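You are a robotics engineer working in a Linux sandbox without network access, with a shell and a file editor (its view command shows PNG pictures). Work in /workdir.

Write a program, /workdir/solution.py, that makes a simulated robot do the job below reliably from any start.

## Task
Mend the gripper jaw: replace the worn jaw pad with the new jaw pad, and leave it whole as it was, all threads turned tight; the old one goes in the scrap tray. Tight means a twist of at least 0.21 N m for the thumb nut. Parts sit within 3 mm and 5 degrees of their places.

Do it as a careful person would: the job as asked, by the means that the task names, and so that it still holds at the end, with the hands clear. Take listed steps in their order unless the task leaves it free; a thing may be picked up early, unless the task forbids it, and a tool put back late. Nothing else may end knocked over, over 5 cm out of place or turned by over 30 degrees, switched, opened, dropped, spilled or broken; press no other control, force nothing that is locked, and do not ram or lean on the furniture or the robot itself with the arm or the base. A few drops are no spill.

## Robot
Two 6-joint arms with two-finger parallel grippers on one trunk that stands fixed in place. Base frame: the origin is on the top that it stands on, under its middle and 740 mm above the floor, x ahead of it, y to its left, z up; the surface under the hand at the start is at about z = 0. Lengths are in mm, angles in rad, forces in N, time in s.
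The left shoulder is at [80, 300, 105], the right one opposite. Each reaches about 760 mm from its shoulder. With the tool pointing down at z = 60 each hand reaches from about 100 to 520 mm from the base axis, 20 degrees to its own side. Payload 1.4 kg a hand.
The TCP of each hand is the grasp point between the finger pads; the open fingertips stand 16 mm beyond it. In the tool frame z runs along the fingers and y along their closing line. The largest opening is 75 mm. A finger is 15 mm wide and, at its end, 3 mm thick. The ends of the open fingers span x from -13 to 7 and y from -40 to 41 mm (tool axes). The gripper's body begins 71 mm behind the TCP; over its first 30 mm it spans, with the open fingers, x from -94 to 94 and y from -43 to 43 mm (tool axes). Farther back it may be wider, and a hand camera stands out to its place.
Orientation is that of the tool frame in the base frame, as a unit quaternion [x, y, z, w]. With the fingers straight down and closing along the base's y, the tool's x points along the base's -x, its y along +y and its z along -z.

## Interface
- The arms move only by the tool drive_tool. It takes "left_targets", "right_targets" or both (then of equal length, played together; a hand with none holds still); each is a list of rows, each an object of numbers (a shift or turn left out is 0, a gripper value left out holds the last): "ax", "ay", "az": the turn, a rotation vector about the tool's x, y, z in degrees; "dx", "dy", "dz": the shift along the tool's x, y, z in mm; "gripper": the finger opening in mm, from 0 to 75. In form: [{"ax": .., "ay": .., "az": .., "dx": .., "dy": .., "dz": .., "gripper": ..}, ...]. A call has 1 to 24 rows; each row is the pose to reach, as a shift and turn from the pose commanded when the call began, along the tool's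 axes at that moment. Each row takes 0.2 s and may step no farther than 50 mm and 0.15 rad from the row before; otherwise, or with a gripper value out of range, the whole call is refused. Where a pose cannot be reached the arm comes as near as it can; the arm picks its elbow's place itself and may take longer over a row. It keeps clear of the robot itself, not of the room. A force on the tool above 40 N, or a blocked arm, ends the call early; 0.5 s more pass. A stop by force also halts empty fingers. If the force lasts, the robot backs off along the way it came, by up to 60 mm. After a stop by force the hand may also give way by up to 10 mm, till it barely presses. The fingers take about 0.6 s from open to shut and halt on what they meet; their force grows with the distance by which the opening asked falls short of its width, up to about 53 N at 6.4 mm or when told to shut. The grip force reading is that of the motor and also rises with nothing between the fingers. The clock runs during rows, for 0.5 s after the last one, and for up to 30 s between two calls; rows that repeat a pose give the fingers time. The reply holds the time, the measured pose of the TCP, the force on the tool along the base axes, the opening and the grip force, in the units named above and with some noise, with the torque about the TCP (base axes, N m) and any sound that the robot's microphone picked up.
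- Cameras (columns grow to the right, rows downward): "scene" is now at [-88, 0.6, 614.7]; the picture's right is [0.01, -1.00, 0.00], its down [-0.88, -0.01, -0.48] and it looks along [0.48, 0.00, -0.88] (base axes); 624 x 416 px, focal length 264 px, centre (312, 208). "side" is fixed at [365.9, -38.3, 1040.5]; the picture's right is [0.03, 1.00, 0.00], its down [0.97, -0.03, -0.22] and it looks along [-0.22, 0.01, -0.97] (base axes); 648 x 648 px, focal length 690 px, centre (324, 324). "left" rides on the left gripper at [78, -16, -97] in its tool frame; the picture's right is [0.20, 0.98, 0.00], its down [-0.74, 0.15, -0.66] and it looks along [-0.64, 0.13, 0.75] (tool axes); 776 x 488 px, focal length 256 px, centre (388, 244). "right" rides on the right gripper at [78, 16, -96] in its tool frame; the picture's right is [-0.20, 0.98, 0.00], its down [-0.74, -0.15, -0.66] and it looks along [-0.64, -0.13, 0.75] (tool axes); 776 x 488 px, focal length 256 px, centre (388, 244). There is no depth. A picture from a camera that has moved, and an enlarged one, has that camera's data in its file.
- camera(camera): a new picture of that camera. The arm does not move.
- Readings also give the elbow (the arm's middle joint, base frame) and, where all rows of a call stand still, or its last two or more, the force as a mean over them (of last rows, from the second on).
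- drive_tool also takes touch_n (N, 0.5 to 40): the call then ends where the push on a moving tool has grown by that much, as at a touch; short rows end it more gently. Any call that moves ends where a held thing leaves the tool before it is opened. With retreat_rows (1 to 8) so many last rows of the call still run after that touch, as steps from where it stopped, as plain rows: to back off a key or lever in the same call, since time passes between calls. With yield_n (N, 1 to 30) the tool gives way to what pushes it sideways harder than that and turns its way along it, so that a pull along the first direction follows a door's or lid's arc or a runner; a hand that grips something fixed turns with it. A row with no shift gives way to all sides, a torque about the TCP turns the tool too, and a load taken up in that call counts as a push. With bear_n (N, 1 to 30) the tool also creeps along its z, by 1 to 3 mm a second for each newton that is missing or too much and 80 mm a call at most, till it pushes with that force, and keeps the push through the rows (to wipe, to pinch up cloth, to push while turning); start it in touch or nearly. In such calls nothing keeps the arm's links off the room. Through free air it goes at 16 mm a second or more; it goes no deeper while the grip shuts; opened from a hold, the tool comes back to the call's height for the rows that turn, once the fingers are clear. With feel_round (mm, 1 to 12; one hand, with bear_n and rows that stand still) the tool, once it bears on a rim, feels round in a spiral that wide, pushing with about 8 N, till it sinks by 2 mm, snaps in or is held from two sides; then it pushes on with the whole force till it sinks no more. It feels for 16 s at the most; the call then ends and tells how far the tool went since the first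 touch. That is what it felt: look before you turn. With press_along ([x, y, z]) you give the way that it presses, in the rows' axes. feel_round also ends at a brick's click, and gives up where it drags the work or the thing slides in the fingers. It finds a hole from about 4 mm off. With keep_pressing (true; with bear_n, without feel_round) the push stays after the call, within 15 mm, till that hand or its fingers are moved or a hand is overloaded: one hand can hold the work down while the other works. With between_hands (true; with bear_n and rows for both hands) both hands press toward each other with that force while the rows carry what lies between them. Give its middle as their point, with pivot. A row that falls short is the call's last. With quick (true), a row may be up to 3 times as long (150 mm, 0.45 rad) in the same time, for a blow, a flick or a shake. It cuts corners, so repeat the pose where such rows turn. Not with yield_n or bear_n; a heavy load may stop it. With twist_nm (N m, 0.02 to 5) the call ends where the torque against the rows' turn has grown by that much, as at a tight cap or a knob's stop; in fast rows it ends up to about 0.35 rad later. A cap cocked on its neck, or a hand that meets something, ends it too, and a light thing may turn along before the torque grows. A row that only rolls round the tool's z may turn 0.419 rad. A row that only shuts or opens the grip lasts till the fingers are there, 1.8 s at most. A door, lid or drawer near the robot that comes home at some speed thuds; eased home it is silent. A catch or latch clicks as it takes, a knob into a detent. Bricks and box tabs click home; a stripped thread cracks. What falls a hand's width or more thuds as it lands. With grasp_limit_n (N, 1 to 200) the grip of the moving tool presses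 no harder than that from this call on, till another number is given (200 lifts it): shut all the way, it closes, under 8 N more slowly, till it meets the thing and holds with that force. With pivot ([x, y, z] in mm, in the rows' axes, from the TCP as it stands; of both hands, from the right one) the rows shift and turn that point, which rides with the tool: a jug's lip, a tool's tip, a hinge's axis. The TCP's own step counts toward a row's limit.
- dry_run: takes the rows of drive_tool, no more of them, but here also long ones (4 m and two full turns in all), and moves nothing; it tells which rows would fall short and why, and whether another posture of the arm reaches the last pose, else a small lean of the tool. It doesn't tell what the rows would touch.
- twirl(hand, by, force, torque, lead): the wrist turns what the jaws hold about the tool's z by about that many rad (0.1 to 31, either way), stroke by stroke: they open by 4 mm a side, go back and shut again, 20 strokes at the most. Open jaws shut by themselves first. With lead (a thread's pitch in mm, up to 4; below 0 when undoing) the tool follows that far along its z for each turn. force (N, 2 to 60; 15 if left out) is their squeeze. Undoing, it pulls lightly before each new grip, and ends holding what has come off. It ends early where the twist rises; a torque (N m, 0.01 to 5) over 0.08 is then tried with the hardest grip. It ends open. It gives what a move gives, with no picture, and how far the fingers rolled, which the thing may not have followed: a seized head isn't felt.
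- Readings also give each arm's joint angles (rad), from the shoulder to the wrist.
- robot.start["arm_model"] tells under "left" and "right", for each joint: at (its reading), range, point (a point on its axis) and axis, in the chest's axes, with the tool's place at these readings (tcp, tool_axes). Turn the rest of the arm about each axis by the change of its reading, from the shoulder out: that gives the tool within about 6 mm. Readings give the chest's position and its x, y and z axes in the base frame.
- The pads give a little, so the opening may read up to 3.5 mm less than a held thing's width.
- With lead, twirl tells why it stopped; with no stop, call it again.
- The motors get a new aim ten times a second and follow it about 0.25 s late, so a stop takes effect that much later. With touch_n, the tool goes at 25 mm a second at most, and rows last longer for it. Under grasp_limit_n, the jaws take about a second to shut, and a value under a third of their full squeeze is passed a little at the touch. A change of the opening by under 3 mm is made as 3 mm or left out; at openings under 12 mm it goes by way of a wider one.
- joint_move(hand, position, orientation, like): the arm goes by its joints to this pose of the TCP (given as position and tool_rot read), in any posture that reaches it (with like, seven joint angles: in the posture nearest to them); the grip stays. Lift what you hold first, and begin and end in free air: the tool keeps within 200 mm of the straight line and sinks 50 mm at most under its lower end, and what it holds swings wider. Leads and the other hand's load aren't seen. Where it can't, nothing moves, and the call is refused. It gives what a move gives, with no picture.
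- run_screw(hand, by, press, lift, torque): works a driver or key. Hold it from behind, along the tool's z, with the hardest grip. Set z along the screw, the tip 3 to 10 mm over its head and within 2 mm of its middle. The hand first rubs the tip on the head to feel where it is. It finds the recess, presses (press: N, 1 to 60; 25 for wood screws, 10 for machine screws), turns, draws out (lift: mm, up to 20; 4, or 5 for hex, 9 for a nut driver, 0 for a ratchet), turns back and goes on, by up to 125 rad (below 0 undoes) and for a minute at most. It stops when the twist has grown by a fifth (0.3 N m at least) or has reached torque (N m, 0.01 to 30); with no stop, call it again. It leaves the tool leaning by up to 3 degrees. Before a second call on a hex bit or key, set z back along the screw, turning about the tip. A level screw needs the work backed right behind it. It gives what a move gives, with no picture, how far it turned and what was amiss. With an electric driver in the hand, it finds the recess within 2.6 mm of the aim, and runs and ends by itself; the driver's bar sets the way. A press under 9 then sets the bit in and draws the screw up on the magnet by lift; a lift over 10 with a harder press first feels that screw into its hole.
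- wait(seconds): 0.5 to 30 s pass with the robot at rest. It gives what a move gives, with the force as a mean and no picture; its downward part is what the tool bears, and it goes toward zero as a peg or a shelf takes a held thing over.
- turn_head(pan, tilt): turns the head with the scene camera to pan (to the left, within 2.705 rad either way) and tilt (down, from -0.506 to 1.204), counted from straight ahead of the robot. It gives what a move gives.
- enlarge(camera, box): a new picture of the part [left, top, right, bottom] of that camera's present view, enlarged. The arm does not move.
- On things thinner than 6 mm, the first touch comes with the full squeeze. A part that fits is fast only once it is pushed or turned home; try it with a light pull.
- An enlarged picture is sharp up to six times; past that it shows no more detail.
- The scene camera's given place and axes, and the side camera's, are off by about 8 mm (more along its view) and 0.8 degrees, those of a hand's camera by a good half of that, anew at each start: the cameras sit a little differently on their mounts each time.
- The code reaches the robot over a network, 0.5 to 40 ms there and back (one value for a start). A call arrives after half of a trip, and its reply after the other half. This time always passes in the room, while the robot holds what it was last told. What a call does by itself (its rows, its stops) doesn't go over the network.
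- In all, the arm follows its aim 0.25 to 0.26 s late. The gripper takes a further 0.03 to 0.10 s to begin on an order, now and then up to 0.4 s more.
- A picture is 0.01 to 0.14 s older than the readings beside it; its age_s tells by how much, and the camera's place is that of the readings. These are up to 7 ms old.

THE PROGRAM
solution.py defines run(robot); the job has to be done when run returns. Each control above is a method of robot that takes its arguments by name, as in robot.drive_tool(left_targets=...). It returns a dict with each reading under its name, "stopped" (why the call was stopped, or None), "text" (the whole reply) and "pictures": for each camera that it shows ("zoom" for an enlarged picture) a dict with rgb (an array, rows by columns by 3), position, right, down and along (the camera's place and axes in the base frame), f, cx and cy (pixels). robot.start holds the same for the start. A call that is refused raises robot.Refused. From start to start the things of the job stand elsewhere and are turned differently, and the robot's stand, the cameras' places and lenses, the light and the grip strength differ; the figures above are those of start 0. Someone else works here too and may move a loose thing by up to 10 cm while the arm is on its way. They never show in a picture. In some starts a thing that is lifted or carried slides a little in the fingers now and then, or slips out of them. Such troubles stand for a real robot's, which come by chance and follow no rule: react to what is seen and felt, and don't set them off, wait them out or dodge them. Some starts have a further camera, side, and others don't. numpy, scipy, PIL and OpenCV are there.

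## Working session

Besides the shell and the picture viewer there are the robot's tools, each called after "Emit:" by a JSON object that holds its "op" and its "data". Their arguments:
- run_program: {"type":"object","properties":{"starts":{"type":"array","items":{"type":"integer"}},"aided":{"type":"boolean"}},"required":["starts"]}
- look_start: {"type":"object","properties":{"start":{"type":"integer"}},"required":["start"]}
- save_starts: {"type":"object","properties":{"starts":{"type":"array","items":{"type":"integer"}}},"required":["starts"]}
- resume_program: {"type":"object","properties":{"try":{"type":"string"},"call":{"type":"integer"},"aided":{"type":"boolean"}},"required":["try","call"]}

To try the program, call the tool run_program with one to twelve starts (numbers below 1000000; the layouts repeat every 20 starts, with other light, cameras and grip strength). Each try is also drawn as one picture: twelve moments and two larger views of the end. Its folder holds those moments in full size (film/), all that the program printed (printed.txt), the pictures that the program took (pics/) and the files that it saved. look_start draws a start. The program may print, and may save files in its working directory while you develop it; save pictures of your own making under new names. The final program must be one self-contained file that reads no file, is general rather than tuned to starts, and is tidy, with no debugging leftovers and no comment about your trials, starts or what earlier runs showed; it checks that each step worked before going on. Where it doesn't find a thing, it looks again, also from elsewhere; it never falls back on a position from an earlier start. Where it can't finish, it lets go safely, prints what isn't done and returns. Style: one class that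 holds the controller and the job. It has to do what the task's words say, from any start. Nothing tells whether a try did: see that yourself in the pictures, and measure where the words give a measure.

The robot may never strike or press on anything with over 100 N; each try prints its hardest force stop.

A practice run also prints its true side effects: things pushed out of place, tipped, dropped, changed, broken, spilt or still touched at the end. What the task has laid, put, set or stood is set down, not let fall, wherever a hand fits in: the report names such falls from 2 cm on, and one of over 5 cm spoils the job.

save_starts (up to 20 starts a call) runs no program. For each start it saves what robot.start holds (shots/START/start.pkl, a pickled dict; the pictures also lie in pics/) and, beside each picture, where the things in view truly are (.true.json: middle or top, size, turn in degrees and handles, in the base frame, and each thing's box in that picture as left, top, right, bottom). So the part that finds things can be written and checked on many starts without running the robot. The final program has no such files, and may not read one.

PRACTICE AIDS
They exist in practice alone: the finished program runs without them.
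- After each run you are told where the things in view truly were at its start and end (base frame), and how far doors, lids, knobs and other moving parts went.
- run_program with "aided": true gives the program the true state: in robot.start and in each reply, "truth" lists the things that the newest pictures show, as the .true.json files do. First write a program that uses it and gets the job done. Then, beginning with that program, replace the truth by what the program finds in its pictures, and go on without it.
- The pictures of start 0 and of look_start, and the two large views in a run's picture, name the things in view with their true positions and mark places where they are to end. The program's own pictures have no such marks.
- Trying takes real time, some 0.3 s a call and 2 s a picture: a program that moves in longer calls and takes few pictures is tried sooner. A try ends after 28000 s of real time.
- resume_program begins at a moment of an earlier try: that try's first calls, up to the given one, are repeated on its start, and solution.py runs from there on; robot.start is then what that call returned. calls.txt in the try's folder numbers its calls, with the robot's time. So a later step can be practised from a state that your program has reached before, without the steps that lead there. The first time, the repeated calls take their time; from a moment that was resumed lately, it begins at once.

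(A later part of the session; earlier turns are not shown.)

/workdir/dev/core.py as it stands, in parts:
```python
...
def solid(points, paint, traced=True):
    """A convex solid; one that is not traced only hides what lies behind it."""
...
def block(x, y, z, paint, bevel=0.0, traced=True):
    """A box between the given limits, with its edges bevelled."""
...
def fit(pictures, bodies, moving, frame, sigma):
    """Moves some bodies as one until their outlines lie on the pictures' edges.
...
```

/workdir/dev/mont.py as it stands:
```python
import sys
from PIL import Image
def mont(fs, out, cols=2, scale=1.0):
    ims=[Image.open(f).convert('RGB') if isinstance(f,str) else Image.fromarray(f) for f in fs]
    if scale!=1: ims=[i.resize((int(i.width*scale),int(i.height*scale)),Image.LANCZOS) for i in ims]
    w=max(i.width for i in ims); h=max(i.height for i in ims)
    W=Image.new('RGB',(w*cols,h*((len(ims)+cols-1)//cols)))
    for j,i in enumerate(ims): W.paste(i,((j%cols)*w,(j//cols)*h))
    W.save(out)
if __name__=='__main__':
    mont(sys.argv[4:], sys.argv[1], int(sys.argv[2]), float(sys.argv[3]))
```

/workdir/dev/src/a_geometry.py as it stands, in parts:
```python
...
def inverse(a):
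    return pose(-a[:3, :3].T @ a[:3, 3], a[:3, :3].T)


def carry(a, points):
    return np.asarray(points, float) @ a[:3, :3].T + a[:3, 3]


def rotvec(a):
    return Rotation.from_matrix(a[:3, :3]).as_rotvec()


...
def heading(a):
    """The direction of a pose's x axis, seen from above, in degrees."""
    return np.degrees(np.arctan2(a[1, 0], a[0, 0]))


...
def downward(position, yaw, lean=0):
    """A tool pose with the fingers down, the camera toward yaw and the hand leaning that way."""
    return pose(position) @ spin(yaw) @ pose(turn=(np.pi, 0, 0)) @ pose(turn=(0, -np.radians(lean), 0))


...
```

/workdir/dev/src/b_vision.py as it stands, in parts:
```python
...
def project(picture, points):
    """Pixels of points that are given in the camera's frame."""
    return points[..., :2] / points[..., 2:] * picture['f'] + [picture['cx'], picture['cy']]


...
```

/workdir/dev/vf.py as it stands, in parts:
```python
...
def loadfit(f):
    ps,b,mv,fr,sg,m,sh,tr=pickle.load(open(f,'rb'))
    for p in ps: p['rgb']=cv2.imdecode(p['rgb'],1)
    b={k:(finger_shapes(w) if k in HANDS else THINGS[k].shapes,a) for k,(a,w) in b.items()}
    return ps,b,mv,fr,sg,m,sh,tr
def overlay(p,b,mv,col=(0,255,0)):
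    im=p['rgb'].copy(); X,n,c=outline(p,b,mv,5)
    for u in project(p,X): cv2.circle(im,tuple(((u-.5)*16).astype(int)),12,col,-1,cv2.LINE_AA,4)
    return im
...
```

```bash
cd /workdir/dev; cat src/f_handling.py src/g_nuts.py shim.py x2.py vf.py
```

```text
    # ---- Handling

    def comfort(self, hand, tool, lift):
        return min(self.ease(hand, tool), self.ease(hand, raised(tool, lift)) + 0.05)

    def facing(self, hand, name, at, grasp):
        """Of the poses that look alike for this thing, the one that the hand reaches best with this grasp."""
        turns = range(0, 360, 30) if THINGS[name] is NUT else (0, 180)
        options = [at @ spin(turn) for turn in turns]
        ease = [min(self.comfort(hand, option @ grasp, 35), 0.3)
                + 0.01 * np.cos(np.radians(heading(option @ grasp) - self.bearing(hand, at[:3, 3]) - 180))
                for option in options]
        return options[int(np.argmax(ease))], max(ease)

    def plan(self, name, goal, hands):
        """The hand and grasp that best reach both the thing and its goal, and how easily they do."""
        best = (-np.inf,)
        for hand in hands:
            for lean in (0,) if THINGS[name] is NUT else (0, 10, -10, 20, -20, 28):
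                grasp = downward((0, 0, THINGS[name].hold), 90, lean)
                start, ease = self.facing(hand, name, self.lying[name], grasp)
                ease = min(ease, self.facing(hand, name, goal, grasp)[1], 0.2) - abs(lean) / 300
                best = max(best, (ease, hand, start, grasp), key=lambda option: option[0])
        return best

    def free_spot(self, name, hands, near):
        """A clear place on the table, close to a point, where one of these hands can set a thing down."""
        floor = np.ones((300, 600), np.uint8)
        outlines = [self.corners(other)[:, :2] for other in self.lying if other != name]
        outlines += [drum(0, 0, 50, (0, 1), 'black')['points'][:, :2]]
        outlines += [self.base(hand) + [[-40, -105], [-40, 105], [40, 105], [40, -105]] for hand in HANDS]
        for points in outlines:
            cv2.fillConvexPoly(floor, cv2.convexHull(((points + [100, 600])[:, ::-1] / 2).astype(np.int32)), 0)
        clear = 2 * cv2.distanceTransform(floor, cv2.DIST_L2, 5)
        width, length = THINGS[name].size
        cover = np.array([(x, y, 0) for x in np.linspace(-width, width, 3) / 2
                          for y in np.linspace(-length, length, 9) / 2])
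        spots = []
        for yaw in (0,) if THINGS[name] is NUT else (0, 30, -30, 60, -60):
            for x in np.arange(70, self.lying['fixture'][0, 3] + 1, 10):
                for y in np.arange(-440, 441, 10):
                    cells = ((carry(spin(yaw), cover)[:, :2] + [x + 100, y + 600]) / 2).astype(int)
                    room = clear[cells[:, 0], cells[:, 1]].min()
                    if room > 12:
                        cost = np.hypot(x - near[0], y - near[1]) + abs(yaw) + 6 * max(0, 35 - room)
                        spots.append((cost, x, y, yaw))
        grasp = downward((0, 0, THINGS[name].hold), 90)
        for _, x, y, yaw in sorted(spots)[:400]:
            spot = pose((x, y, 0)) @ spin(yaw)
            if any(self.facing(hand, name, spot, grasp)[1] > 0.1 for hand in hands):
                return spot
        raise RuntimeError(f'there is no room to lay the {name} aside')

    def gripped(self, hand, name):
        return abs(self.width(hand) - THINGS[name].width) < 3

    def take_hold(self, hand, name):
        """Notes a thing as held: midway between the fingers and square to them."""
        self.held[hand] = (name, squared(inverse(self.tool(hand)) @ self.lying.pop(name)))

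    def holding(self, hand):
        name, offset = self.held[hand]
        return self.tool(hand) @ offset

    def check_hold(self, hand, slide=2.5):
        """Measures anew how the thing sits in the fingers; tells whether it is still there."""
        name, offset = self.held[hand]
        if not self.gripped(hand, name):
            return False
        pictures = self.look(hand, name)
        for slide in (slide, 8):
            self.held[hand] = (name, squared(offset))
            motion, share, _ = fit(pictures, self.bodies(), [name], self.holding(hand),
                                   (0.4, slide, slide, slide / 50, 0.003, 0.003))
            if share > 0.6:
                self.held[hand] = (name, inverse(self.tool(hand)) @ motion @ self.holding(hand))
                return True
        return False

    def pick(self, hand, name, grasp):
        """Grips a lying thing, looking at it on the way; tells whether it is in the fingers."""
        self.use(hand)
        self.cruise(hand, raised(self.lying[name] @ grasp, 42), gripper=min(THINGS[name].width + 24, 70))
        for height, sigma in ((20, (8, 8, 4, 0.03, 0.03, 0.06)), (0, LEVEL), (0, LEVEL)):
            if not self.refit(name, self.look(hand, name), sigma):
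                self.rise(hand, CRUISE)
                return False
            self.settle(hand, raised(self.lying[name] @ grasp, height), 1 + height / 10, 3, touch_n=20)
        self.grip(hand, 0, THINGS[name].squeeze)
        if not self.gripped(hand, name):
            self.grip(hand, min(THINGS[name].width + 24, 70))
            self.rise(hand, CRUISE)
            return False
        self.take_hold(hand, name)
        return True

    def press(self, hand, force, path=((0, 0, 0),) * 6):
        """Bears down with a force while shifting by these offsets."""
        axes = self.tool(hand)[:3, :3]
        return self.rows(hand, [pose(np.array(shift) @ axes) for shift in path], bear_n=force,
                         press_along=(-axes[2]).tolist())

    def hover(self, hand, goal, within, tries=3):
        """Brings the held thing to a pose by sight; tells whether it is still held."""
        for _ in range(tries):
            if not self.check_hold(hand):
                return False
            miss = gap(self.holding(hand), goal)
            if np.linalg.norm(miss[:3]) < within and np.linalg.norm(miss[3:]) < within / 50:
                break
            self.settle(hand, goal @ inverse(self.held[hand][1]), within * 0.7)
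        return self.gripped(hand, self.held[hand][0])

    def bring(self, hand, goal):
        """Carries the held thing over its goal; returns the goal as the hand will meet it."""
        name, offset = self.held[hand]
        self.rise(hand, self.carrying_height(hand))
        if not self.check_hold(hand):
            return None
        goal = self.facing(hand, name, goal, inverse(self.held[hand][1]))[0]
        above = goal @ inverse(self.held[hand][1])
        self.cruise(hand, raised(above, STUD_TOP + 10 - goal[2, 3]))
        return goal if self.gripped(hand, name) else None

    def let_go(self, hand):
        name, _ = self.held[hand]
        self.lying[name] = self.holding(hand)
        del self.held[hand]
        self.grip(hand, min(THINGS[name].width + 18, 70))

    def set_down(self, hand, goal):
        """Lowers the held thing till the table or tray bears it; tells whether it got there."""
        goal = self.bring(hand, goal)
        if goal is None or not self.check_hold(hand):
            return False
        self.line(hand, raised(goal, 12) @ inverse(self.held[hand][1]))
        if not self.hover(hand, raised(goal, 10), 3, 2):
            return False
        self.press(hand, 3)
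        self.let_go(hand)
        self.rise(hand, CRUISE)
        return True

    # ---- The thumb nuts

    def on_stud(self, side, height, roll):
        """The tool's pose for a nut at this height of a stud, rolled from the middle of its range."""
        point = carry(self.lying['fixture'], (0, STUD[side], height + NUT.hold))
        return downward(point, self.bearing(side, point) + 180 + roll)

    def nut_height(self, side):
        """Looks at a nut on its stud and tells how high it is, or None where it is not there."""
        name = side + ' nut'
        pictures = self.look(side, name)
        self.lying[name] = raised(self.seat(name), self.lying[name][2, 3] - FRAME_TOP)
        for leeway in (1.5, 6):
            if self.refit(name, pictures, (0.7, 0.7, leeway, 0.01, 0.01, 0.001)):
                return self.lying[name][2, 3]
        return None

    def embrace(self, side, roll):
        """Centres the open fingers on a nut on its stud; tells how high the nut is."""
        for _ in range(3):
            height = self.nut_height(side)
            if height is None:
                raise RuntimeError(f'the {side} nut is not seen on its stud')
            goal = self.on_stud(side, height, roll)
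            miss = np.linalg.norm(gap(self.tool(side), goal)[:3])
            self.settle(side, goal, 1, 3)
            if miss < 8:
                break
        return height

    def stroke(self, side, height, roll, by, **options):
        """Turns the gripped nut about its stud, following the thread."""
        count = int(np.ceil(abs(by) / 8.1))
        return self.follow(side, [self.on_stud(side, height + PITCH * turned / 360, roll + turned)
                                  for turned in by * np.arange(1, count + 1) / count], **options)

    def roll_back(self, side, roll):
        self.grip(side, 46)
        tool = self.tool(side)
        by = roll - wrap(heading(tool) - self.bearing(side, tool[:3, 3]) - 180)
        count = int(np.ceil(abs(by) / 20))
        self.rows(side, [spin(-by * (k + 1) / count) for k in range(count)])

    def unscrew(self, side):
        """Undoes a nut stroke by stroke, till a light pull lifts it off."""
        name = side + ' nut'
        self.use(side)
        for roll in (SWEEP, -SWEEP):
            self.cruise(side, self.on_stud(side, CRUISE - NUT.hold, roll), gripper=46)
            self.look(side, 'fixture')
        for _ in range(24):
            height = self.embrace(side, -SWEEP)
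            self.grip(side, 0, NUT.squeeze)
            self.stroke(side, height, -SWEEP, 2 * SWEEP)
            self.lying[name] = raised(self.lying[name], PITCH * SWEEP / 180)
            if height > THREAD_START - 1.5:
                start = self.tool(side)
                self.line(side, raised(start, 12), stride=2, touch_n=9)
                rise = self.tool(side)[2, 3] - start[2, 3]
                self.lying[name] = raised(self.lying[name], rise if rise > 6 else 0)
                if rise > 6 and self.gripped(side, name):
                    self.lying[name] = self.tool(side) @ inverse(downward((0, 0, NUT.hold), 90))
                    self.take_hold(side, name)
                    return
                self.line(side, start)
            self.roll_back(side, -SWEEP)
        raise RuntimeError(f'the {side} nut does not come off')



# ======== development shim ========
import pickle, time, sys, traceback, os
np.set_printoptions(precision=2, suppress=True, linewidth=190)
_fit = fit
_log = open('log.txt', 'w', buffering=1)
def log(*a): print(*a, file=_log)
TRUE = {'frame': 'clamp frame', 'worn pad': 'worn jaw pad', 'new pad': 'new jaw pad', 'left nut': 'thumb nut', 'right nut': 'thumb nut', 'tray': 'scrap tray'}
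DEV = None
def fit(pictures, bodies, moving, frame, sigma):
    m, sh, db = _fit(pictures, bodies, moving, frame, sigma)
    e = gap(frame, m @ frame); at = m @ bodies[moving[0]][1]
    extra = ''
    if moving[0] in TRUE and DEV:
        p = THINGS[moving[0]].points; c = carry(at, (0, 0, 13 if 'pad' in moving[0] else p[:, 2].max() / 2))
        extra = f' centre {c} tilt {np.degrees(at[:2,2])} yaw {heading(at):.1f} {DEV.truth(moving[0], c)}'
    log(f'      [{DEV.n}] fit {moving[0]} share {sh:.2f} moved {e[:3]} {np.degrees(e[3:])} sd {np.sqrt(np.diag(db))[:3]}{extra}')
    if DEV.keep:
        pickle.dump(([{k: (cv2.imencode('.jpg', v, [1, 96])[1] if k == 'rgb' else v) for k, v in p.items() if k != 'blurred'} for p in pictures], {k: (v[1], DEV.width(k) if k in HANDS else None) for k, v in bodies.items()}, moving, frame, sigma, m, sh, DEV.tr),
                    open(f'fit_{DEV.n:04d}_{DEV.k}_{moving[0].replace(" ", "_")}.pkl', 'wb')); DEV.k += 1
    return m, sh, db
class Dev(Mender):
    keep = True
    def __init__(s, robot, state=None):
        global DEV
        DEV = s; s.n = 0; s.k = 0; s.tr = None
        if state:
            s.__dict__.update(pickle.load(open(state, 'rb'))); s.robot = robot
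            if 'left_position' in robot.start: s.now = robot.start
        else: super().__init__(robot)
    def truth(s, name, c=None):
        t = s.tr; t = t['things'] if isinstance(t, dict) else t
        l = [(x['centre'], x['yaw'], x['tilt']) for x in t or [] if x['name'] == TRUE[name]]
        if c is not None and l: l = min(l, key=lambda x: np.linalg.norm(np.array(x[0]) - c))
        return f'TRUE {l}' if l else ''
    def call(s, control, **kw):
        s.n += 1; s.k = 0
        r = super().call(control, **kw)
        if r.get('truth'): s.tr = r['truth']
        if control not in ('camera', 'enlarge'):
            h = 'left' if 'left_targets' in kw else 'right' if 'right_targets' in kw else kw.get('hand', s.active or 'left')
            rows = kw.get(h + '_targets', []); opt = {k: v for k, v in kw.items() if not k.endswith('_targets')}
            if rows and 'gripper' in rows[-1]: opt['g'] = rows[-1]['gripper']
            ex = ' | '.join(l[:150] for l in r['text'].split('\n') if l and not l.startswith(('left_', 'right_', 'chest', 'head', 't:', 'left joints', 'right joints')))
            if 'left_position' in r:
                t = s.tool(h); fr = sys._getframe(1); names = []
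                while fr and len(names) < 4:
                    if fr.f_code.co_name not in ('rows', 'follow', 'call', '<genexpr>', '<lambda>'): names.append(fr.f_code.co_name)
                    fr = fr.f_back
                log(f'{s.n} t{r["t"]:.0f} {"<".join(names[:3])} {h[0]} x{len(rows)} {opt or ""} at {t[:3,3]} yaw {heading(t):.0f} F {r[h+"_force"]} M {r[h+"_moment"]} w {r[h+"_gripper_width"]} {ex}')
            else: log(s.n, control, ex)
        return r
    def mark(s, tag):
        d = {k: v for k, v in s.__dict__.items() if k != 'robot'}; d['now'] = dict(s.now, pictures=None)
        pickle.dump(d, open(f'state_{tag}.pkl', 'wb')); log(f'#### {tag} at call {s.n}')
def run(robot):
    s=Dev(robot)
    s.survey(); s.mark('survey')
    F=s.lying['fixture']
    for side in HANDS:
        s.unscrew(side); s.mark('off_'+side)
        spot=s.free_spot(side+' nut',[side],carry(F,(-90,2*STUD[side],0))); log('spot',spot[:3,3])
        log('set',s.set_down(side,spot))
    s.mark('nuts')
    spot=s.free_spot('frame',HANDS,carry(F,(-100,0,0))); log('spot',spot[:3,3],heading(spot))
    ease,hand,s.lying['frame'],grasp=s.plan('frame',spot,HANDS); log(ease,hand,grasp)
    log('pick',s.pick(hand,'frame',grasp)); s.mark('frame_held')
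    log('set',s.set_down(hand,spot)); s.mark('frame')
    goal=raised(s.lying['tray'],TRAY_FLOOR)
    ease,hand,s.lying['worn pad'],grasp=s.plan('worn pad',goal,HANDS); log(ease,hand,grasp)
    log('pick',s.pick(hand,'worn pad',grasp))
    log('set',s.set_down(hand,goal)); s.mark('scrap')
    ease,hand,s.lying['new pad'],grasp=s.plan('new pad',s.seat('new pad'),HANDS); log(ease,hand,grasp)
    log('pick',s.pick(hand,'new pad',grasp))
    goal=s.bring(hand,s.seat('new pad'))
    s.hover(hand,raised(goal,10),1); s.goal=goal; s.mark('pad_over')
"""vf.py RUN scale cols n[:k][w] ... : shows saved fits (zoom picture; w = whole) with outlines; r = raw"""
import sys,glob,pickle
from core import *
from mont import mont
np.set_printoptions(precision=2, suppress=True, linewidth=170)
def loadfit(f):
    ps,b,mv,fr,sg,m,sh,tr=pickle.load(open(f,'rb'))
    for p in ps: p['rgb']=cv2.imdecode(p['rgb'],1)
    b={k:(finger_shapes(w) if k in HANDS else THINGS[k].shapes,a) for k,(a,w) in b.items()}
    return ps,b,mv,fr,sg,m,sh,tr
def overlay(p,b,mv,col=(0,255,0)):
    im=p['rgb'].copy(); X,n,c=outline(p,b,mv,5)
    for u in project(p,X): cv2.circle(im,tuple(((u-.5)*16).astype(int)),12,col,-1,cv2.LINE_AA,4)
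    return im
if __name__=='__main__':
    run=sys.argv[1]; ims=[]
    for a in sys.argv[4:]:
        r=run
        if '/' in a: r,a=a.split('/')
        t=a.rstrip('wr'); n,k=(t.split(':')+['*'])[:2]
        f=sorted(glob.glob(f'/workdir/runs/{r}/fit_{int(n):04d}_{k}_*'))[-1]
        ps,b,mv,fr,sg,m,sh,tr=loadfit(f); b={k:(s,m@x if k in mv else x) for k,(s,x) in b.items()}
        p=ps[0] if 'w' in a else ps[-1]
        im=p['rgb'].copy() if 'r' in a else overlay(p,b,mv)
        cv2.putText(im,f.split('/')[-1][4:-4]+' %.2f'%sh,(5,18),0,.6,(255,255,0),2); ims.append(im)
    mont(ims,'/tmp/a.png',int(sys.argv[3]),float(sys.argv[2]))
```

```bash
cd /workdir/runs/012_start0; ls | grep -v fit_ | head -30; sed -n '/#### scrap/,$p' log.txt | cut -c1-260
```

```text
calls.txt
film
film.png
log.txt
pics
printed.txt
solution.py
state_frame.pkl
state_frame_held.pkl
state_nuts.pkl
state_off_left.pkl
state_off_right.pkl
state_pad_over.pkl
state_scrap.pkl
state_survey.pkl
#### scrap at call 359
0.2 left [[ 0.  1.  0.  0.]
 [ 1. -0. -0.  0.]
 [ 0.  0. -1. 23.]
 [ 0.  0.  0.  1.]]
360 t449 line<rise<cruise r x1  at [ 276.97 -314.11  114.23] yaw 91 F [-0.2, 0.2, -2.2] M [-0.01, -0.06, -0.04] w 46.8 
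361 t453 cruise<rest<use r x18  at [ 196.1  -463.34  117.69] yaw 130 F [-0.4, 3.2, -2.4] M [-0.04, -0.03, -0.06] w 46.8 
362 t457 cruise<pick<run l x16 {'g': 52.8} at [251.73 304.46  67.45] yaw 126 F [0.1, -0.4, 2.2] M [0.07, 0.09, 0.07] w 52.5 
      [364] fit fixture share 0.83 moved [ 0.18  1.22 -1.62] [ 1.09 -0.12  0.01] sd [2.07 2.69 2.06]
      [364] fit new pad share 1.00 moved [-0.67 -4.01 -2.77] [ 0.62 -0.56 -0.29] sd [0.07 0.17 0.36] centre [248.38 300.49   8.58] tilt [-0.09 -0.54] yaw 34.7 TRUE ([252.0, 298.0, 13.0], -57.0, 0)
365 t459 line<settle<pick l x2 {'touch_n': 20} at [247.15 299.67  37.81] yaw 124 F [0.3, 0.6, 0.5] M [-0.03, 0.04, 0.01] w 52.5 
      [367] fit fixture share 0.18 moved [-0.3   0.28 -0.37] [ 0.14  0.   -0.1 ] sd [1.84 2.59 1.92]
      [367] fit fixture share 0.20 moved [-0.29  0.31 -0.4 ] [ 0.16  0.04 -0.11] sd [3.55 5.14 3.78]
      [367] fit new pad share 0.99 moved [-0.39 -0.38  0.67] [ 0.19 -0.23 -0.1 ] sd [0.06 0.14 0.25] centre [247.94 300.07   9.25] tilt [-0.33 -0.73] yaw 34.6 TRUE ([252.0, 298.0, 13.0], -57.0, 0)
368 t460 line<settle<pick l x1 {'touch_n': 20} at [248.37 300.21  19.16] yaw 125 F [0.4, 0.0, 1.9] M [0.02, 0.05, 0.04] w 52.5 
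      [370] fit fixture share 0.00 moved [0. 0. 0.] [0. 0. 0.] sd [2.55 2.81 2.34]
      [370] fit fixture share 0.00 moved [0. 0. 0.] [0. 0. 0.] sd [5.09 5.62 4.67]
      [370] fit new pad share 0.97 moved [0.08 0.42 0.44] [ 0.02 -0.39  0.18] sd [0.06 0.13 0.22] centre [247.93 300.48   9.69] tilt [-0.71 -0.76] yaw 34.8 TRUE ([252.0, 298.0, 13.0], -57.0, 0)
371 t462 grip<pick<run l x1 {'grasp_limit_n': 35, 'g': 0} at [247.45 300.95  18.46] yaw 125 F [-4.8, 0.8, 0.8] M [0.07, -0.03, 0.09] w 28.5 
pick True
372 t463 line<rise<bring l x3  at [247.23 300.03  83.29] yaw 125 F [-2.4, 0.6, -3.3] M [-0.01, -0.07, 0.01] w 28.5 
373 t464 line<rise<bring l x1  at [247.45 300.55  87.94] yaw 125 F [2.5, -0.9, 0.1] M [-0.01, -0.01, 0.0] w 28.5 
      [375] fit fixture share 0.84 moved [-0.29  0.06 -0.35] [ 0.13  0.08 -0.09] sd [1.63 2.19 2.01]
      [375] fit new pad share 0.88 moved [ 0.68 -0.44 -2.63] [-2.32 -1.68 -0.17] sd [0.08 0.14 0.26] centre [248.51 300.02  76.75] tilt [-2.37  1.84] yaw 34.9 TRUE ([251.0, 297.0, 83.0], -56.0, 0)
376 t465 line<rise<cruise l x1  at [246.42 300.89  91.76] yaw 125 F [-0.3, -0.8, -2.4] M [0.01, -0.05, -0.02] w 28.5 
377 t468 cruise<bring<run l x13  at [251.44 -25.92  92.93] yaw 92 F [-1.0, 1.1, -1.8] M [-0.04, 0.02, -0.01] w 28.5 
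      [379] fit fixture share 0.99 moved [-0.5  -1.05 -0.08] [-0.26  0.42 -0.06] sd [0.35 0.35 0.34]
      [379] fit new pad share 0.88 moved [0.38 0.02 0.14] [-0.03 -0.04 -0.1 ] sd [0.09 0.13 0.26] centre [252.47 -25.06  81.76] tilt [-0.46  0.07] yaw 1.6 TRUE ([248.0, -30.0, 84.0], -90.0, 3)
380 t469 line<settle<hover l x2  at [251.71 -23.23  64.07] yaw 91 F [-0.9, 4.0, -1.6] M [-0.05, 0.01, 0.0] w 28.5 
381 t470 line<settle<hover l x1  at [254.08 -25.09  62.25] yaw 91 F [-1.5, 2.7, -0.4] M [0.02, 0.0, 0.06] w 28.5 
382 t470 line<settle<hover l x1  at [252.94 -23.63  61.02] yaw 92 F [0.7, -0.6, -1.7] M [-0.08, 0.02, -0.01] w 28.5 
383 t471 line<settle<hover l x1  at [255.17 -24.12  62.71] yaw 92 F [-1.1, 1.2, -1.6] M [0.01, 0.01, 0.02] w 28.5 
      [385] fit fixture share 0.97 moved [1.29 0.89 0.05] [-0.07  0.14  0.14] sd [0.16 0.21 0.2 ]
      [385] fit new pad share 0.81 moved [ 0.21 -0.04 -0.09] [-0.03 -0.05 -0.16] sd [0.09 0.15 0.27] centre [254.09 -25.2   51.3 ] tilt [ 0.08 -0.08] yaw 1.4 TRUE ([250.0, -30.0, 54.0], -90.0, 3)
386 t472 line<settle<hover l x1  at [254.43 -25.07  63.49] yaw 92 F [3.1, -8.4, 0.1] M [0.05, 0.0, 0.05] w 28.5 
387 t473 line<settle<hover l x1  at [252.32 -22.61  62.25] yaw 91 F [0.5, -2.3, -0.4] M [0.01, 0.02, -0.01] w 28.5 
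388 t474 line<settle<hover l x1  at [254.4  -24.58  64.  ] yaw 92 F [0.3, -1.8, -1.4] M [0.03, 0.0, 0.02] w 28.5 
389 t474 line<settle<hover l x1  at [252.49 -24.18  63.78] yaw 91 F [-1.8, 2.5, -2.4] M [-0.05, -0.01, -0.04] w 28.5 
      [391] fit fixture share 0.97 moved [-1.6  -0.43  0.15] [-0.13  0.1  -0.26] sd [0.16 0.22 0.2 ]
      [391] fit new pad share 0.81 moved [ 0.25  0.04 -0.02] [-0.06 -0.05 -0.16] sd [0.09 0.15 0.27] centre [254.31 -23.88  52.2 ] tilt [-0.12 -0.05] yaw 1.3 TRUE ([250.0, -29.0, 55.0], -90.0, 3)
#### pad_over at call 391
```

View /workdir/start0/pics/000_scene.png

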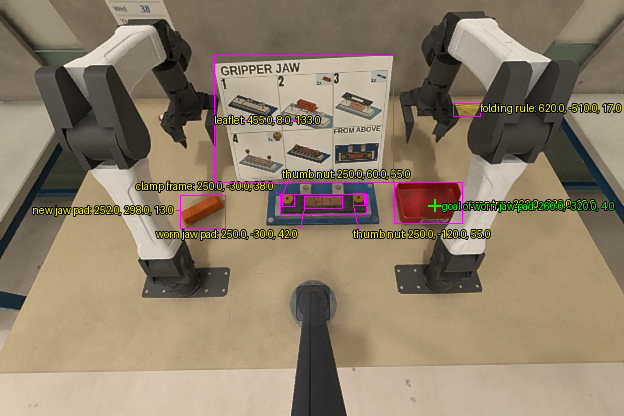

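```bash
cd /workdir/dev; python vf.py 012_start0 1.0 2 367r 370r 375r 391r
```

```text
(no output)
```

View /tmp/a.png

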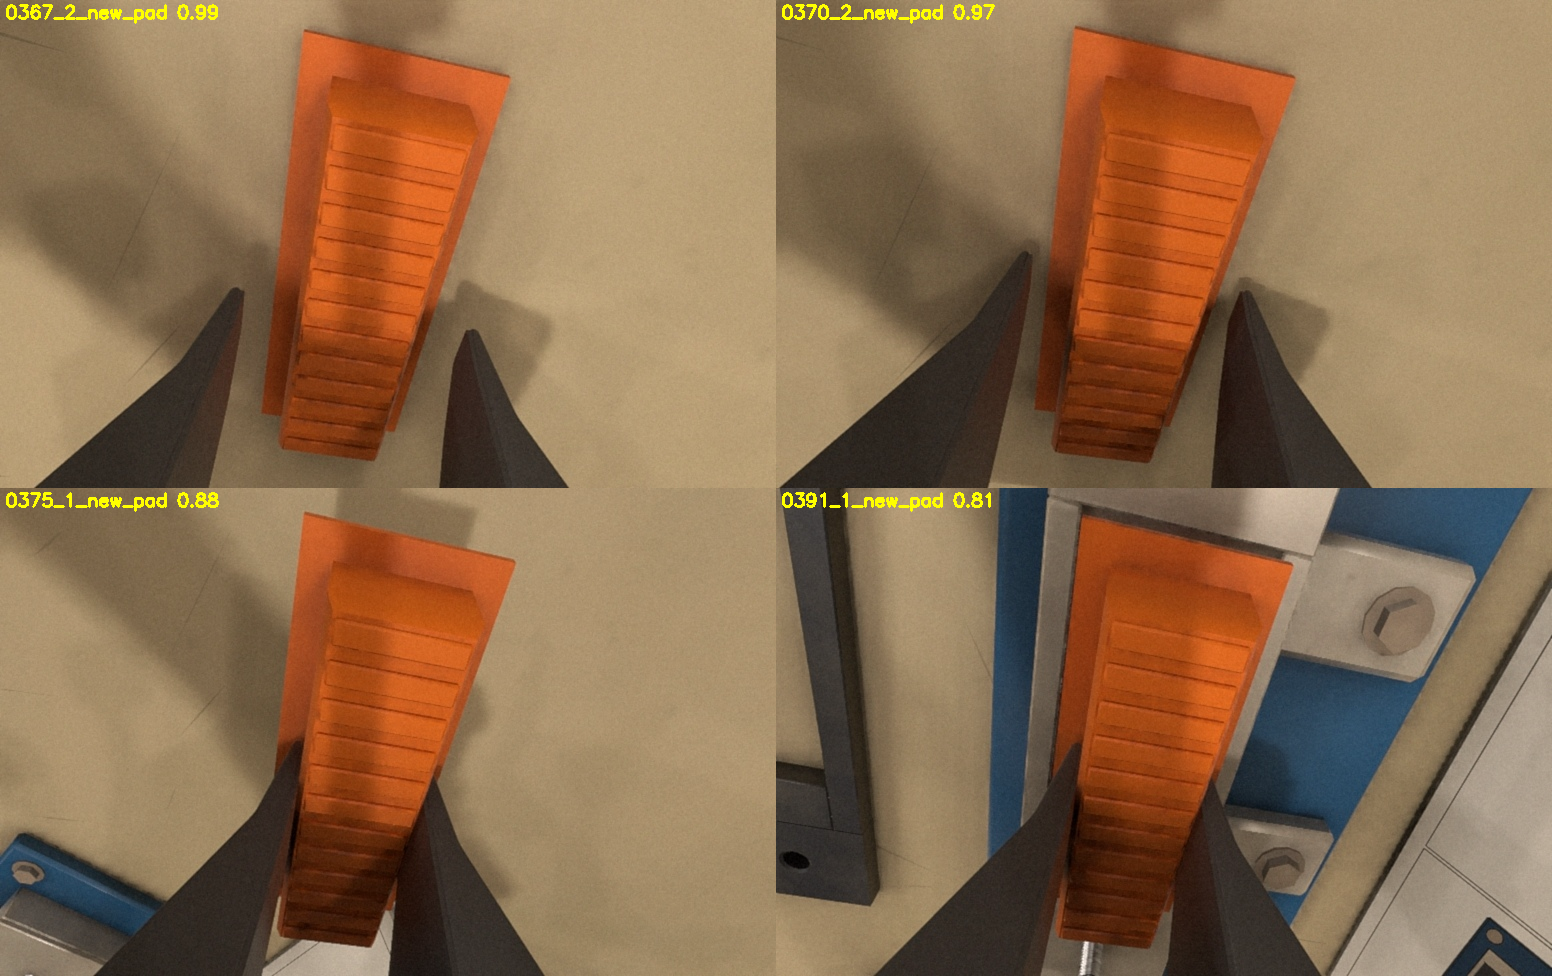

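```bash
cd /workdir/dev; cat > wf.py <<'E'
from vf import *
def wire(p,shapes,at,scale=1,crop=None):
    im=cv2.resize(p['rgb'],None,fx=scale,fy=scale,interpolation=cv2.INTER_CUBIC)
    im=np.clip((im/255.)**0.7*255,0,255).astype(np.uint8)
    T=inverse(p['pose'])@at
    for s in shapes:
        u=project(p,carry(T,s['points']))*scale
        for a,b in s['ends']:
            for t in np.linspace(0,1,max(2,int(np.linalg.norm(u[a]-u[b])/12))):
                q=u[a]+(u[b]-u[a])*t
                cv2.circle(im,tuple(((q-.5)*16).astype(int)),14,(0,255,0),-1,cv2.LINE_AA,4)
    if crop: im=im[crop[1]*scale:crop[3]*scale,crop[0]*scale:crop[2]*scale]
    return im
if __name__=='__main__':
    f=sorted(glob.glob('/workdir/runs/012_start0/fit_0367_2*'))[-1]
    ps,b,mv,fr,sg,m,sh,tr=loadfit(f)
    at=m@b['new pad'][1]
    mont([wire(ps[1],b['new pad'][0],at,4,(290,20,520,180)),wire(ps[1],b['new pad'][0],at,4,(230,320,460,480))],'/tmp/a.png',2,1.0)
E
python wf.py
```

```text
(no output)
```

View /tmp/a.png

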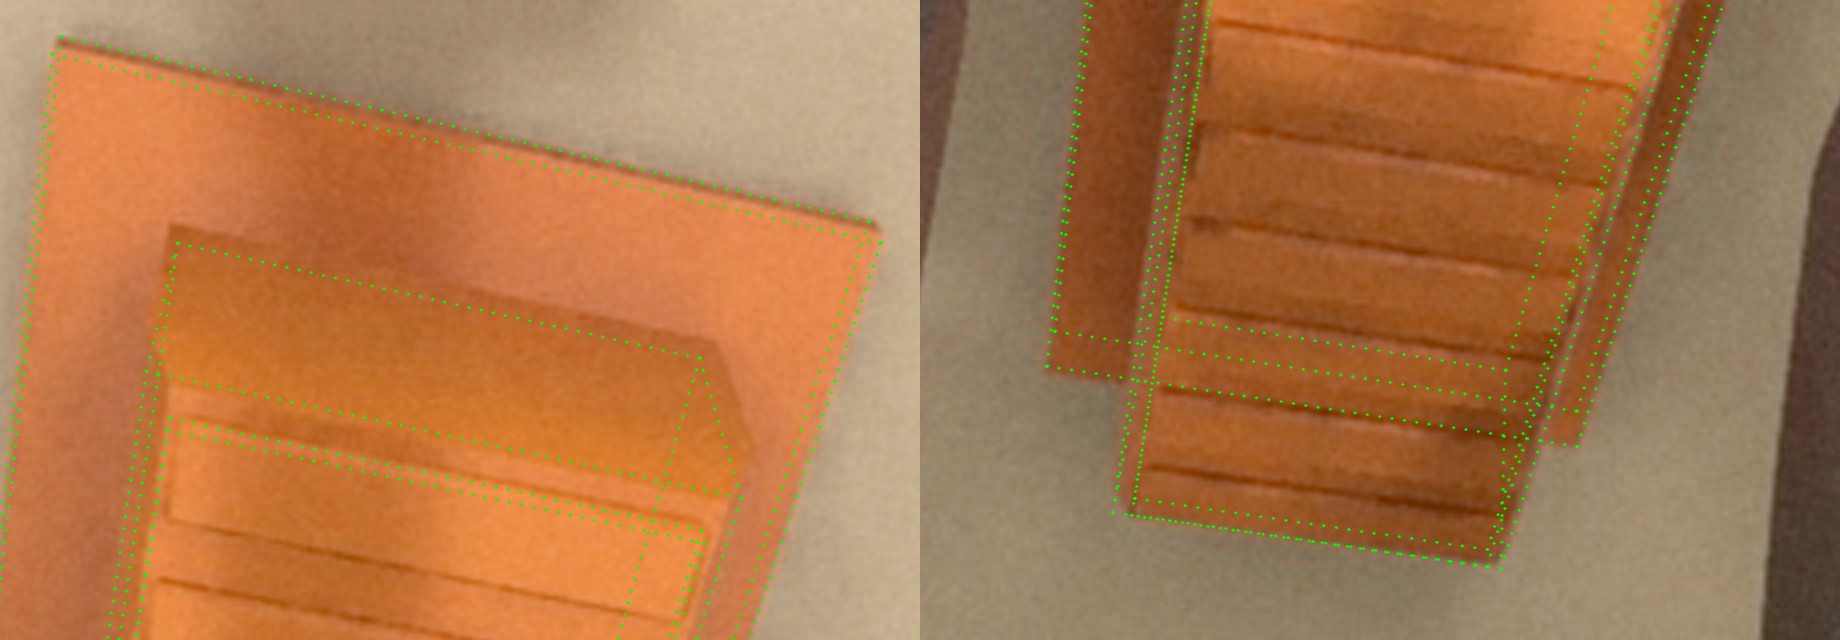

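```bash
cd /workdir/dev; cat > t1.py <<'E'
from wf import *
import core
def pads(paint,hw=15,hl=49,zc=20,tw=13.8,zt=24.5):
    body=np.vstack([block((-hw,hw),(-hl,hl),(4,zc),paint)['points'],[(x,y,zt) for x in(-tw,tw) for y in(-48.6,48.6)]])
    return [block((-22,22),(-56,56),(0,4),paint),solid(body,paint),block((-13,13),(-46.5,46.5),(zt,26),paint)]
ims=[]
for n in ['0367_2','0370_2','0375_1','0379_1','0385_1','0391_1']:
    f=glob.glob(f'/workdir/runs/012_start0/fit_{n}*')[0]
    ps,b,mv,fr,sg,m,sh,tr=loadfit(f)
    for lab,sh_ in (('old',b['new pad'][0]),('new',pads('orange'))):
        b['new pad']=(sh_,b['new pad'][1])
        m,sh,db=fit(ps,b,mv,fr,sg); at=m@b['new pad'][1]
        o=inverse(b['left'][1])@at
        print(n,lab,round(sh,2),'in tool',o[:3,3],np.degrees(o[:2,2]),'world',at[:3,3],np.degrees(at[:2,2]))
    if n in('0370_2','0375_1'):
        bb=dict(b); bb['new pad']=(sh_,at); ims.append(cv2.resize(overlay(ps[1],bb,mv)[:,200:560],None,fx=2,fy=2))
mont(ims,'/tmp/a.png',2,1.0)
E
python t1.py
```

```text
0367_2 old 0.99 in tool [-0.42  1.02 41.56] [ 0.21 -0.64] world [248.   300.26  -3.75] [-0.33 -0.69]
0367_2 new 1.0 in tool [-0.39  1.04 41.56] [ 0.08 -0.15] world [248.   300.29  -3.75] [ 0.15 -0.52]
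0370_2 old 0.97 in tool [ 0.49 -0.28 22.48] [-0.1  -0.18] world [248.09 300.66  -3.32] [-0.69 -0.72]
0370_2 new 0.98 in tool [ 0.54 -0.27 22.36] [-0.15  0.58] world [248.08 300.7   -3.2 ] [-0.04 -0.33]
0375_1 old 0.87 in tool [-1.58  0.27 24.39] [ 3.13 -0.04] world [249.05 299.6   63.77] [-2.36  1.84]
0375_1 new 0.95 in tool [-1.55  0.38 24.37] [3.09 0.03] world [249.13 299.68  63.79] [-2.28  1.84]
0379_1 old 0.87 in tool [-1.57  0.39 24.27] [ 3.17 -0.04] world [252.57 -25.09  68.75] [-0.46  0.07]
0379_1 new 0.96 in tool [-1.55  0.48 24.3 ] [3.07 0.03] world [252.67 -25.06  68.73] [-0.38 -0.03]
0385_1 old 0.83 in tool [-1.66  0.11 24.22] [ 2.87 -0.03] world [253.97 -25.25  38.42] [ 0.1  -0.41]
0385_1 new 0.93 in tool [-1.69  0.35 24.42] [3.12 0.03] world [254.22 -25.26  38.22] [ 0.16 -0.15]
0391_1 old 0.8 in tool [-1.54  0.23 24.34] [ 3.27 -0.04] world [254.32 -23.84  39.23] [-0.12 -0.04]
0391_1 new 0.87 in tool [-1.53  0.37 24.4 ] [3.28 0.03] world [254.46 -23.81  39.18] [-0.05 -0.03]
```

View /tmp/a.png

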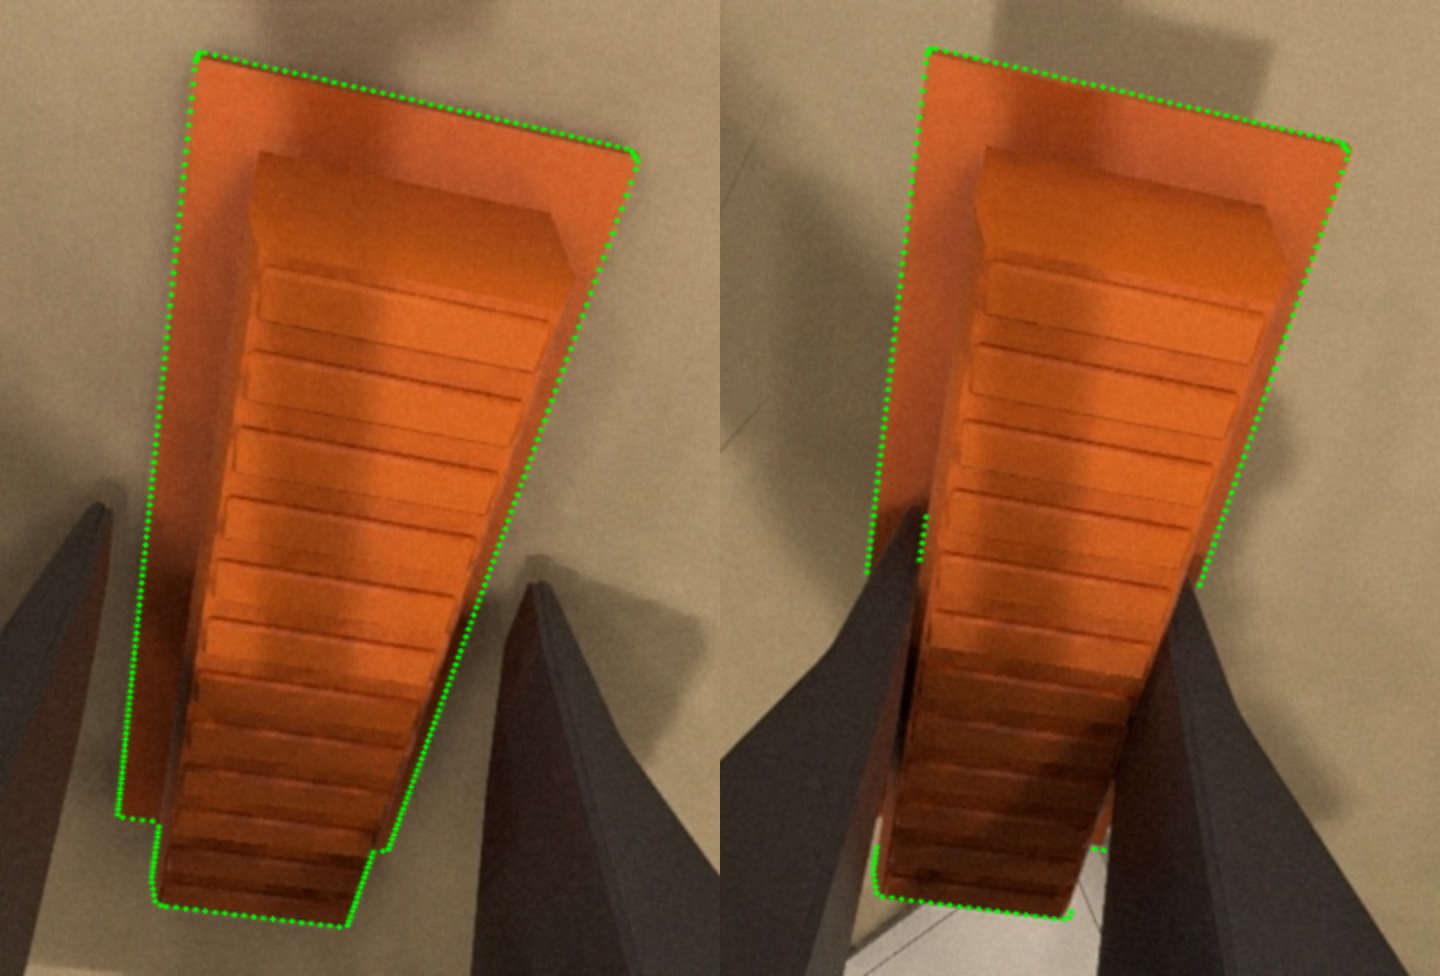

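```bash
cd /workdir/dev; cat > t2.py <<'E'
from wf import *
ims=[]
for n in ['0370_2','0375_1']:
    f=glob.glob(f'/workdir/runs/012_start0/fit_{n}*')[0]
    ps,b,mv,fr,sg,m,sh,tr=loadfit(f)
    print([(p['f'],p['cx'],p['cy'],p['rgb'].shape, p.get('age_s')) for p in ps])
    t=tr['things'] if isinstance(tr,dict) else tr
    print([x for x in t if x['name']=='new jaw pad'])
    z=ps[1]; k=700/z['f']
    M=np.array([[k,0,400-k*z['cx']],[0,k,300-k*z['cy']]])
    ims.append(cv2.warpAffine(z['rgb'],M,(800,800),flags=cv2.INTER_CUBIC))
ims.append(np.dstack([ims[0][...,0],ims[1][...,0],ims[1][...,0]]))
mont([i[:,150:650] for i in ims],'/tmp/a.png',3,1.0)
E
python t2.py
```

```text
[(256.1, 388.0, 244.0, (488, 776, 3), 0.036), (550.5, 380.5, 316.0, (488, 776, 3), 0.023)]
[{'name': 'new jaw pad', 'centre': [252.0, 298.0, 13.0], 'size': [112.0, 44.0, 26.0], 'yaw': -57.0, 'tilt': 0, 'foot_top_z': [0.0, 26.0]}]
[(256.1, 388.0, 244.0, (488, 776, 3), 0.016), (550.5, 380.5, 308.5, (488, 776, 3), 0.036)]
[{'name': 'new jaw pad', 'centre': [251.0, 297.0, 83.0], 'size': [112.0, 44.0, 26.0], 'yaw': -56.0, 'tilt': 0, 'foot_top_z': [69.0, 96.0]}]
```

View /tmp/a.png

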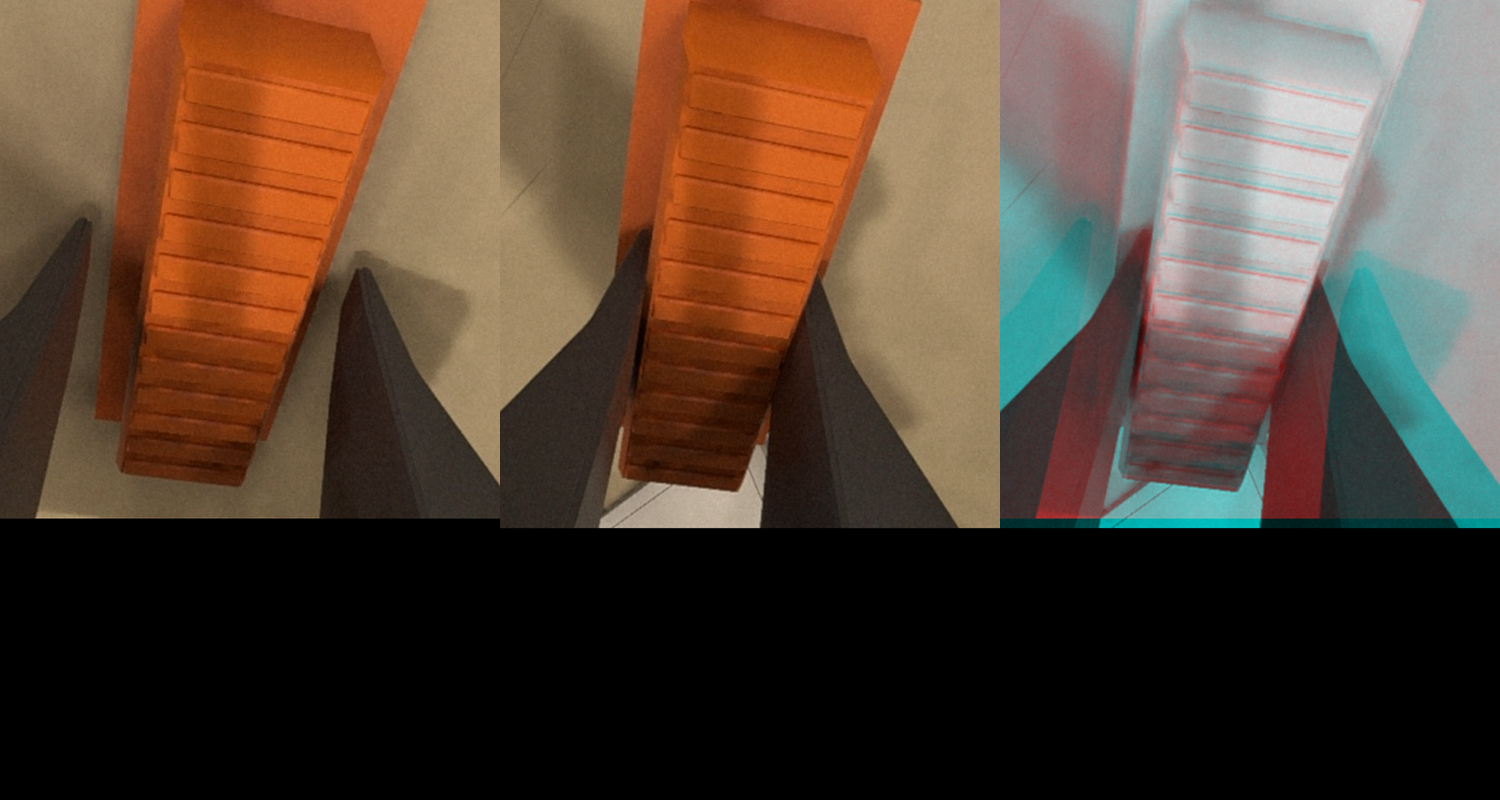

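```bash
cd /workdir/dev; cat > t2.py <<'E'
from wf import *
ims=[];im2=[]
for n in ['0370_2','0375_1','0391_1']:
    f=glob.glob(f'/workdir/runs/012_start0/fit_{n}*')[0]
    ps,b,mv,fr,sg,m,sh,tr=loadfit(f)
    z=ps[1]; k=1400/z['f']
    M=np.array([[k,0,250-k*z['cx']],[0,k,790-k*z['cy']]])
    im=cv2.warpAffine(z['rgb'],M,(660,1200),flags=cv2.INTER_CUBIC)
    im=np.clip((im/255.)**0.7*255,0,255).astype(np.uint8)
    for x in range(0,660,50): im[:,x]=im[:,x]*.7
    for y in range(0,1200,50): im[y]=im[y]*.7
    ims.append(im)
    print(np.degrees(rotvec(b['left'][1]@inverse(downward((0,0,0),heading(b['left'][1]))))), heading(b['left'][1]))
    t=tr['things'] if isinstance(tr,dict) else tr
    print([x for x in t if x['name']=='new jaw pad'])
mont(ims,'/tmp/a.png',3,1.0)
E
python t2.py
```

```text
[ 0.53 -0.6  -0.  ] 124.7913678081433
[{'name': 'new jaw pad', 'centre': [252.0, 298.0, 13.0], 'size': [112.0, 44.0, 26.0], 'yaw': -57.0, 'tilt': 0, 'foot_top_z': [0.0, 26.0]}]
[ 0.71 -0.54 -0.  ] 124.99302295388412
[{'name': 'new jaw pad', 'centre': [251.0, 297.0, 83.0], 'size': [112.0, 44.0, 26.0], 'yaw': -56.0, 'tilt': 0, 'foot_top_z': [69.0, 96.0]}]
[ 3.31  0.01 -0.  ] 91.48831985754356
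[{'name': 'new jaw pad', 'centre': [250.0, -29.0, 55.0], 'size': [112.0, 44.0, 26.0], 'yaw': -90.0, 'tilt': 3, 'foot_top_z': [39.0, 70.0]}]
```

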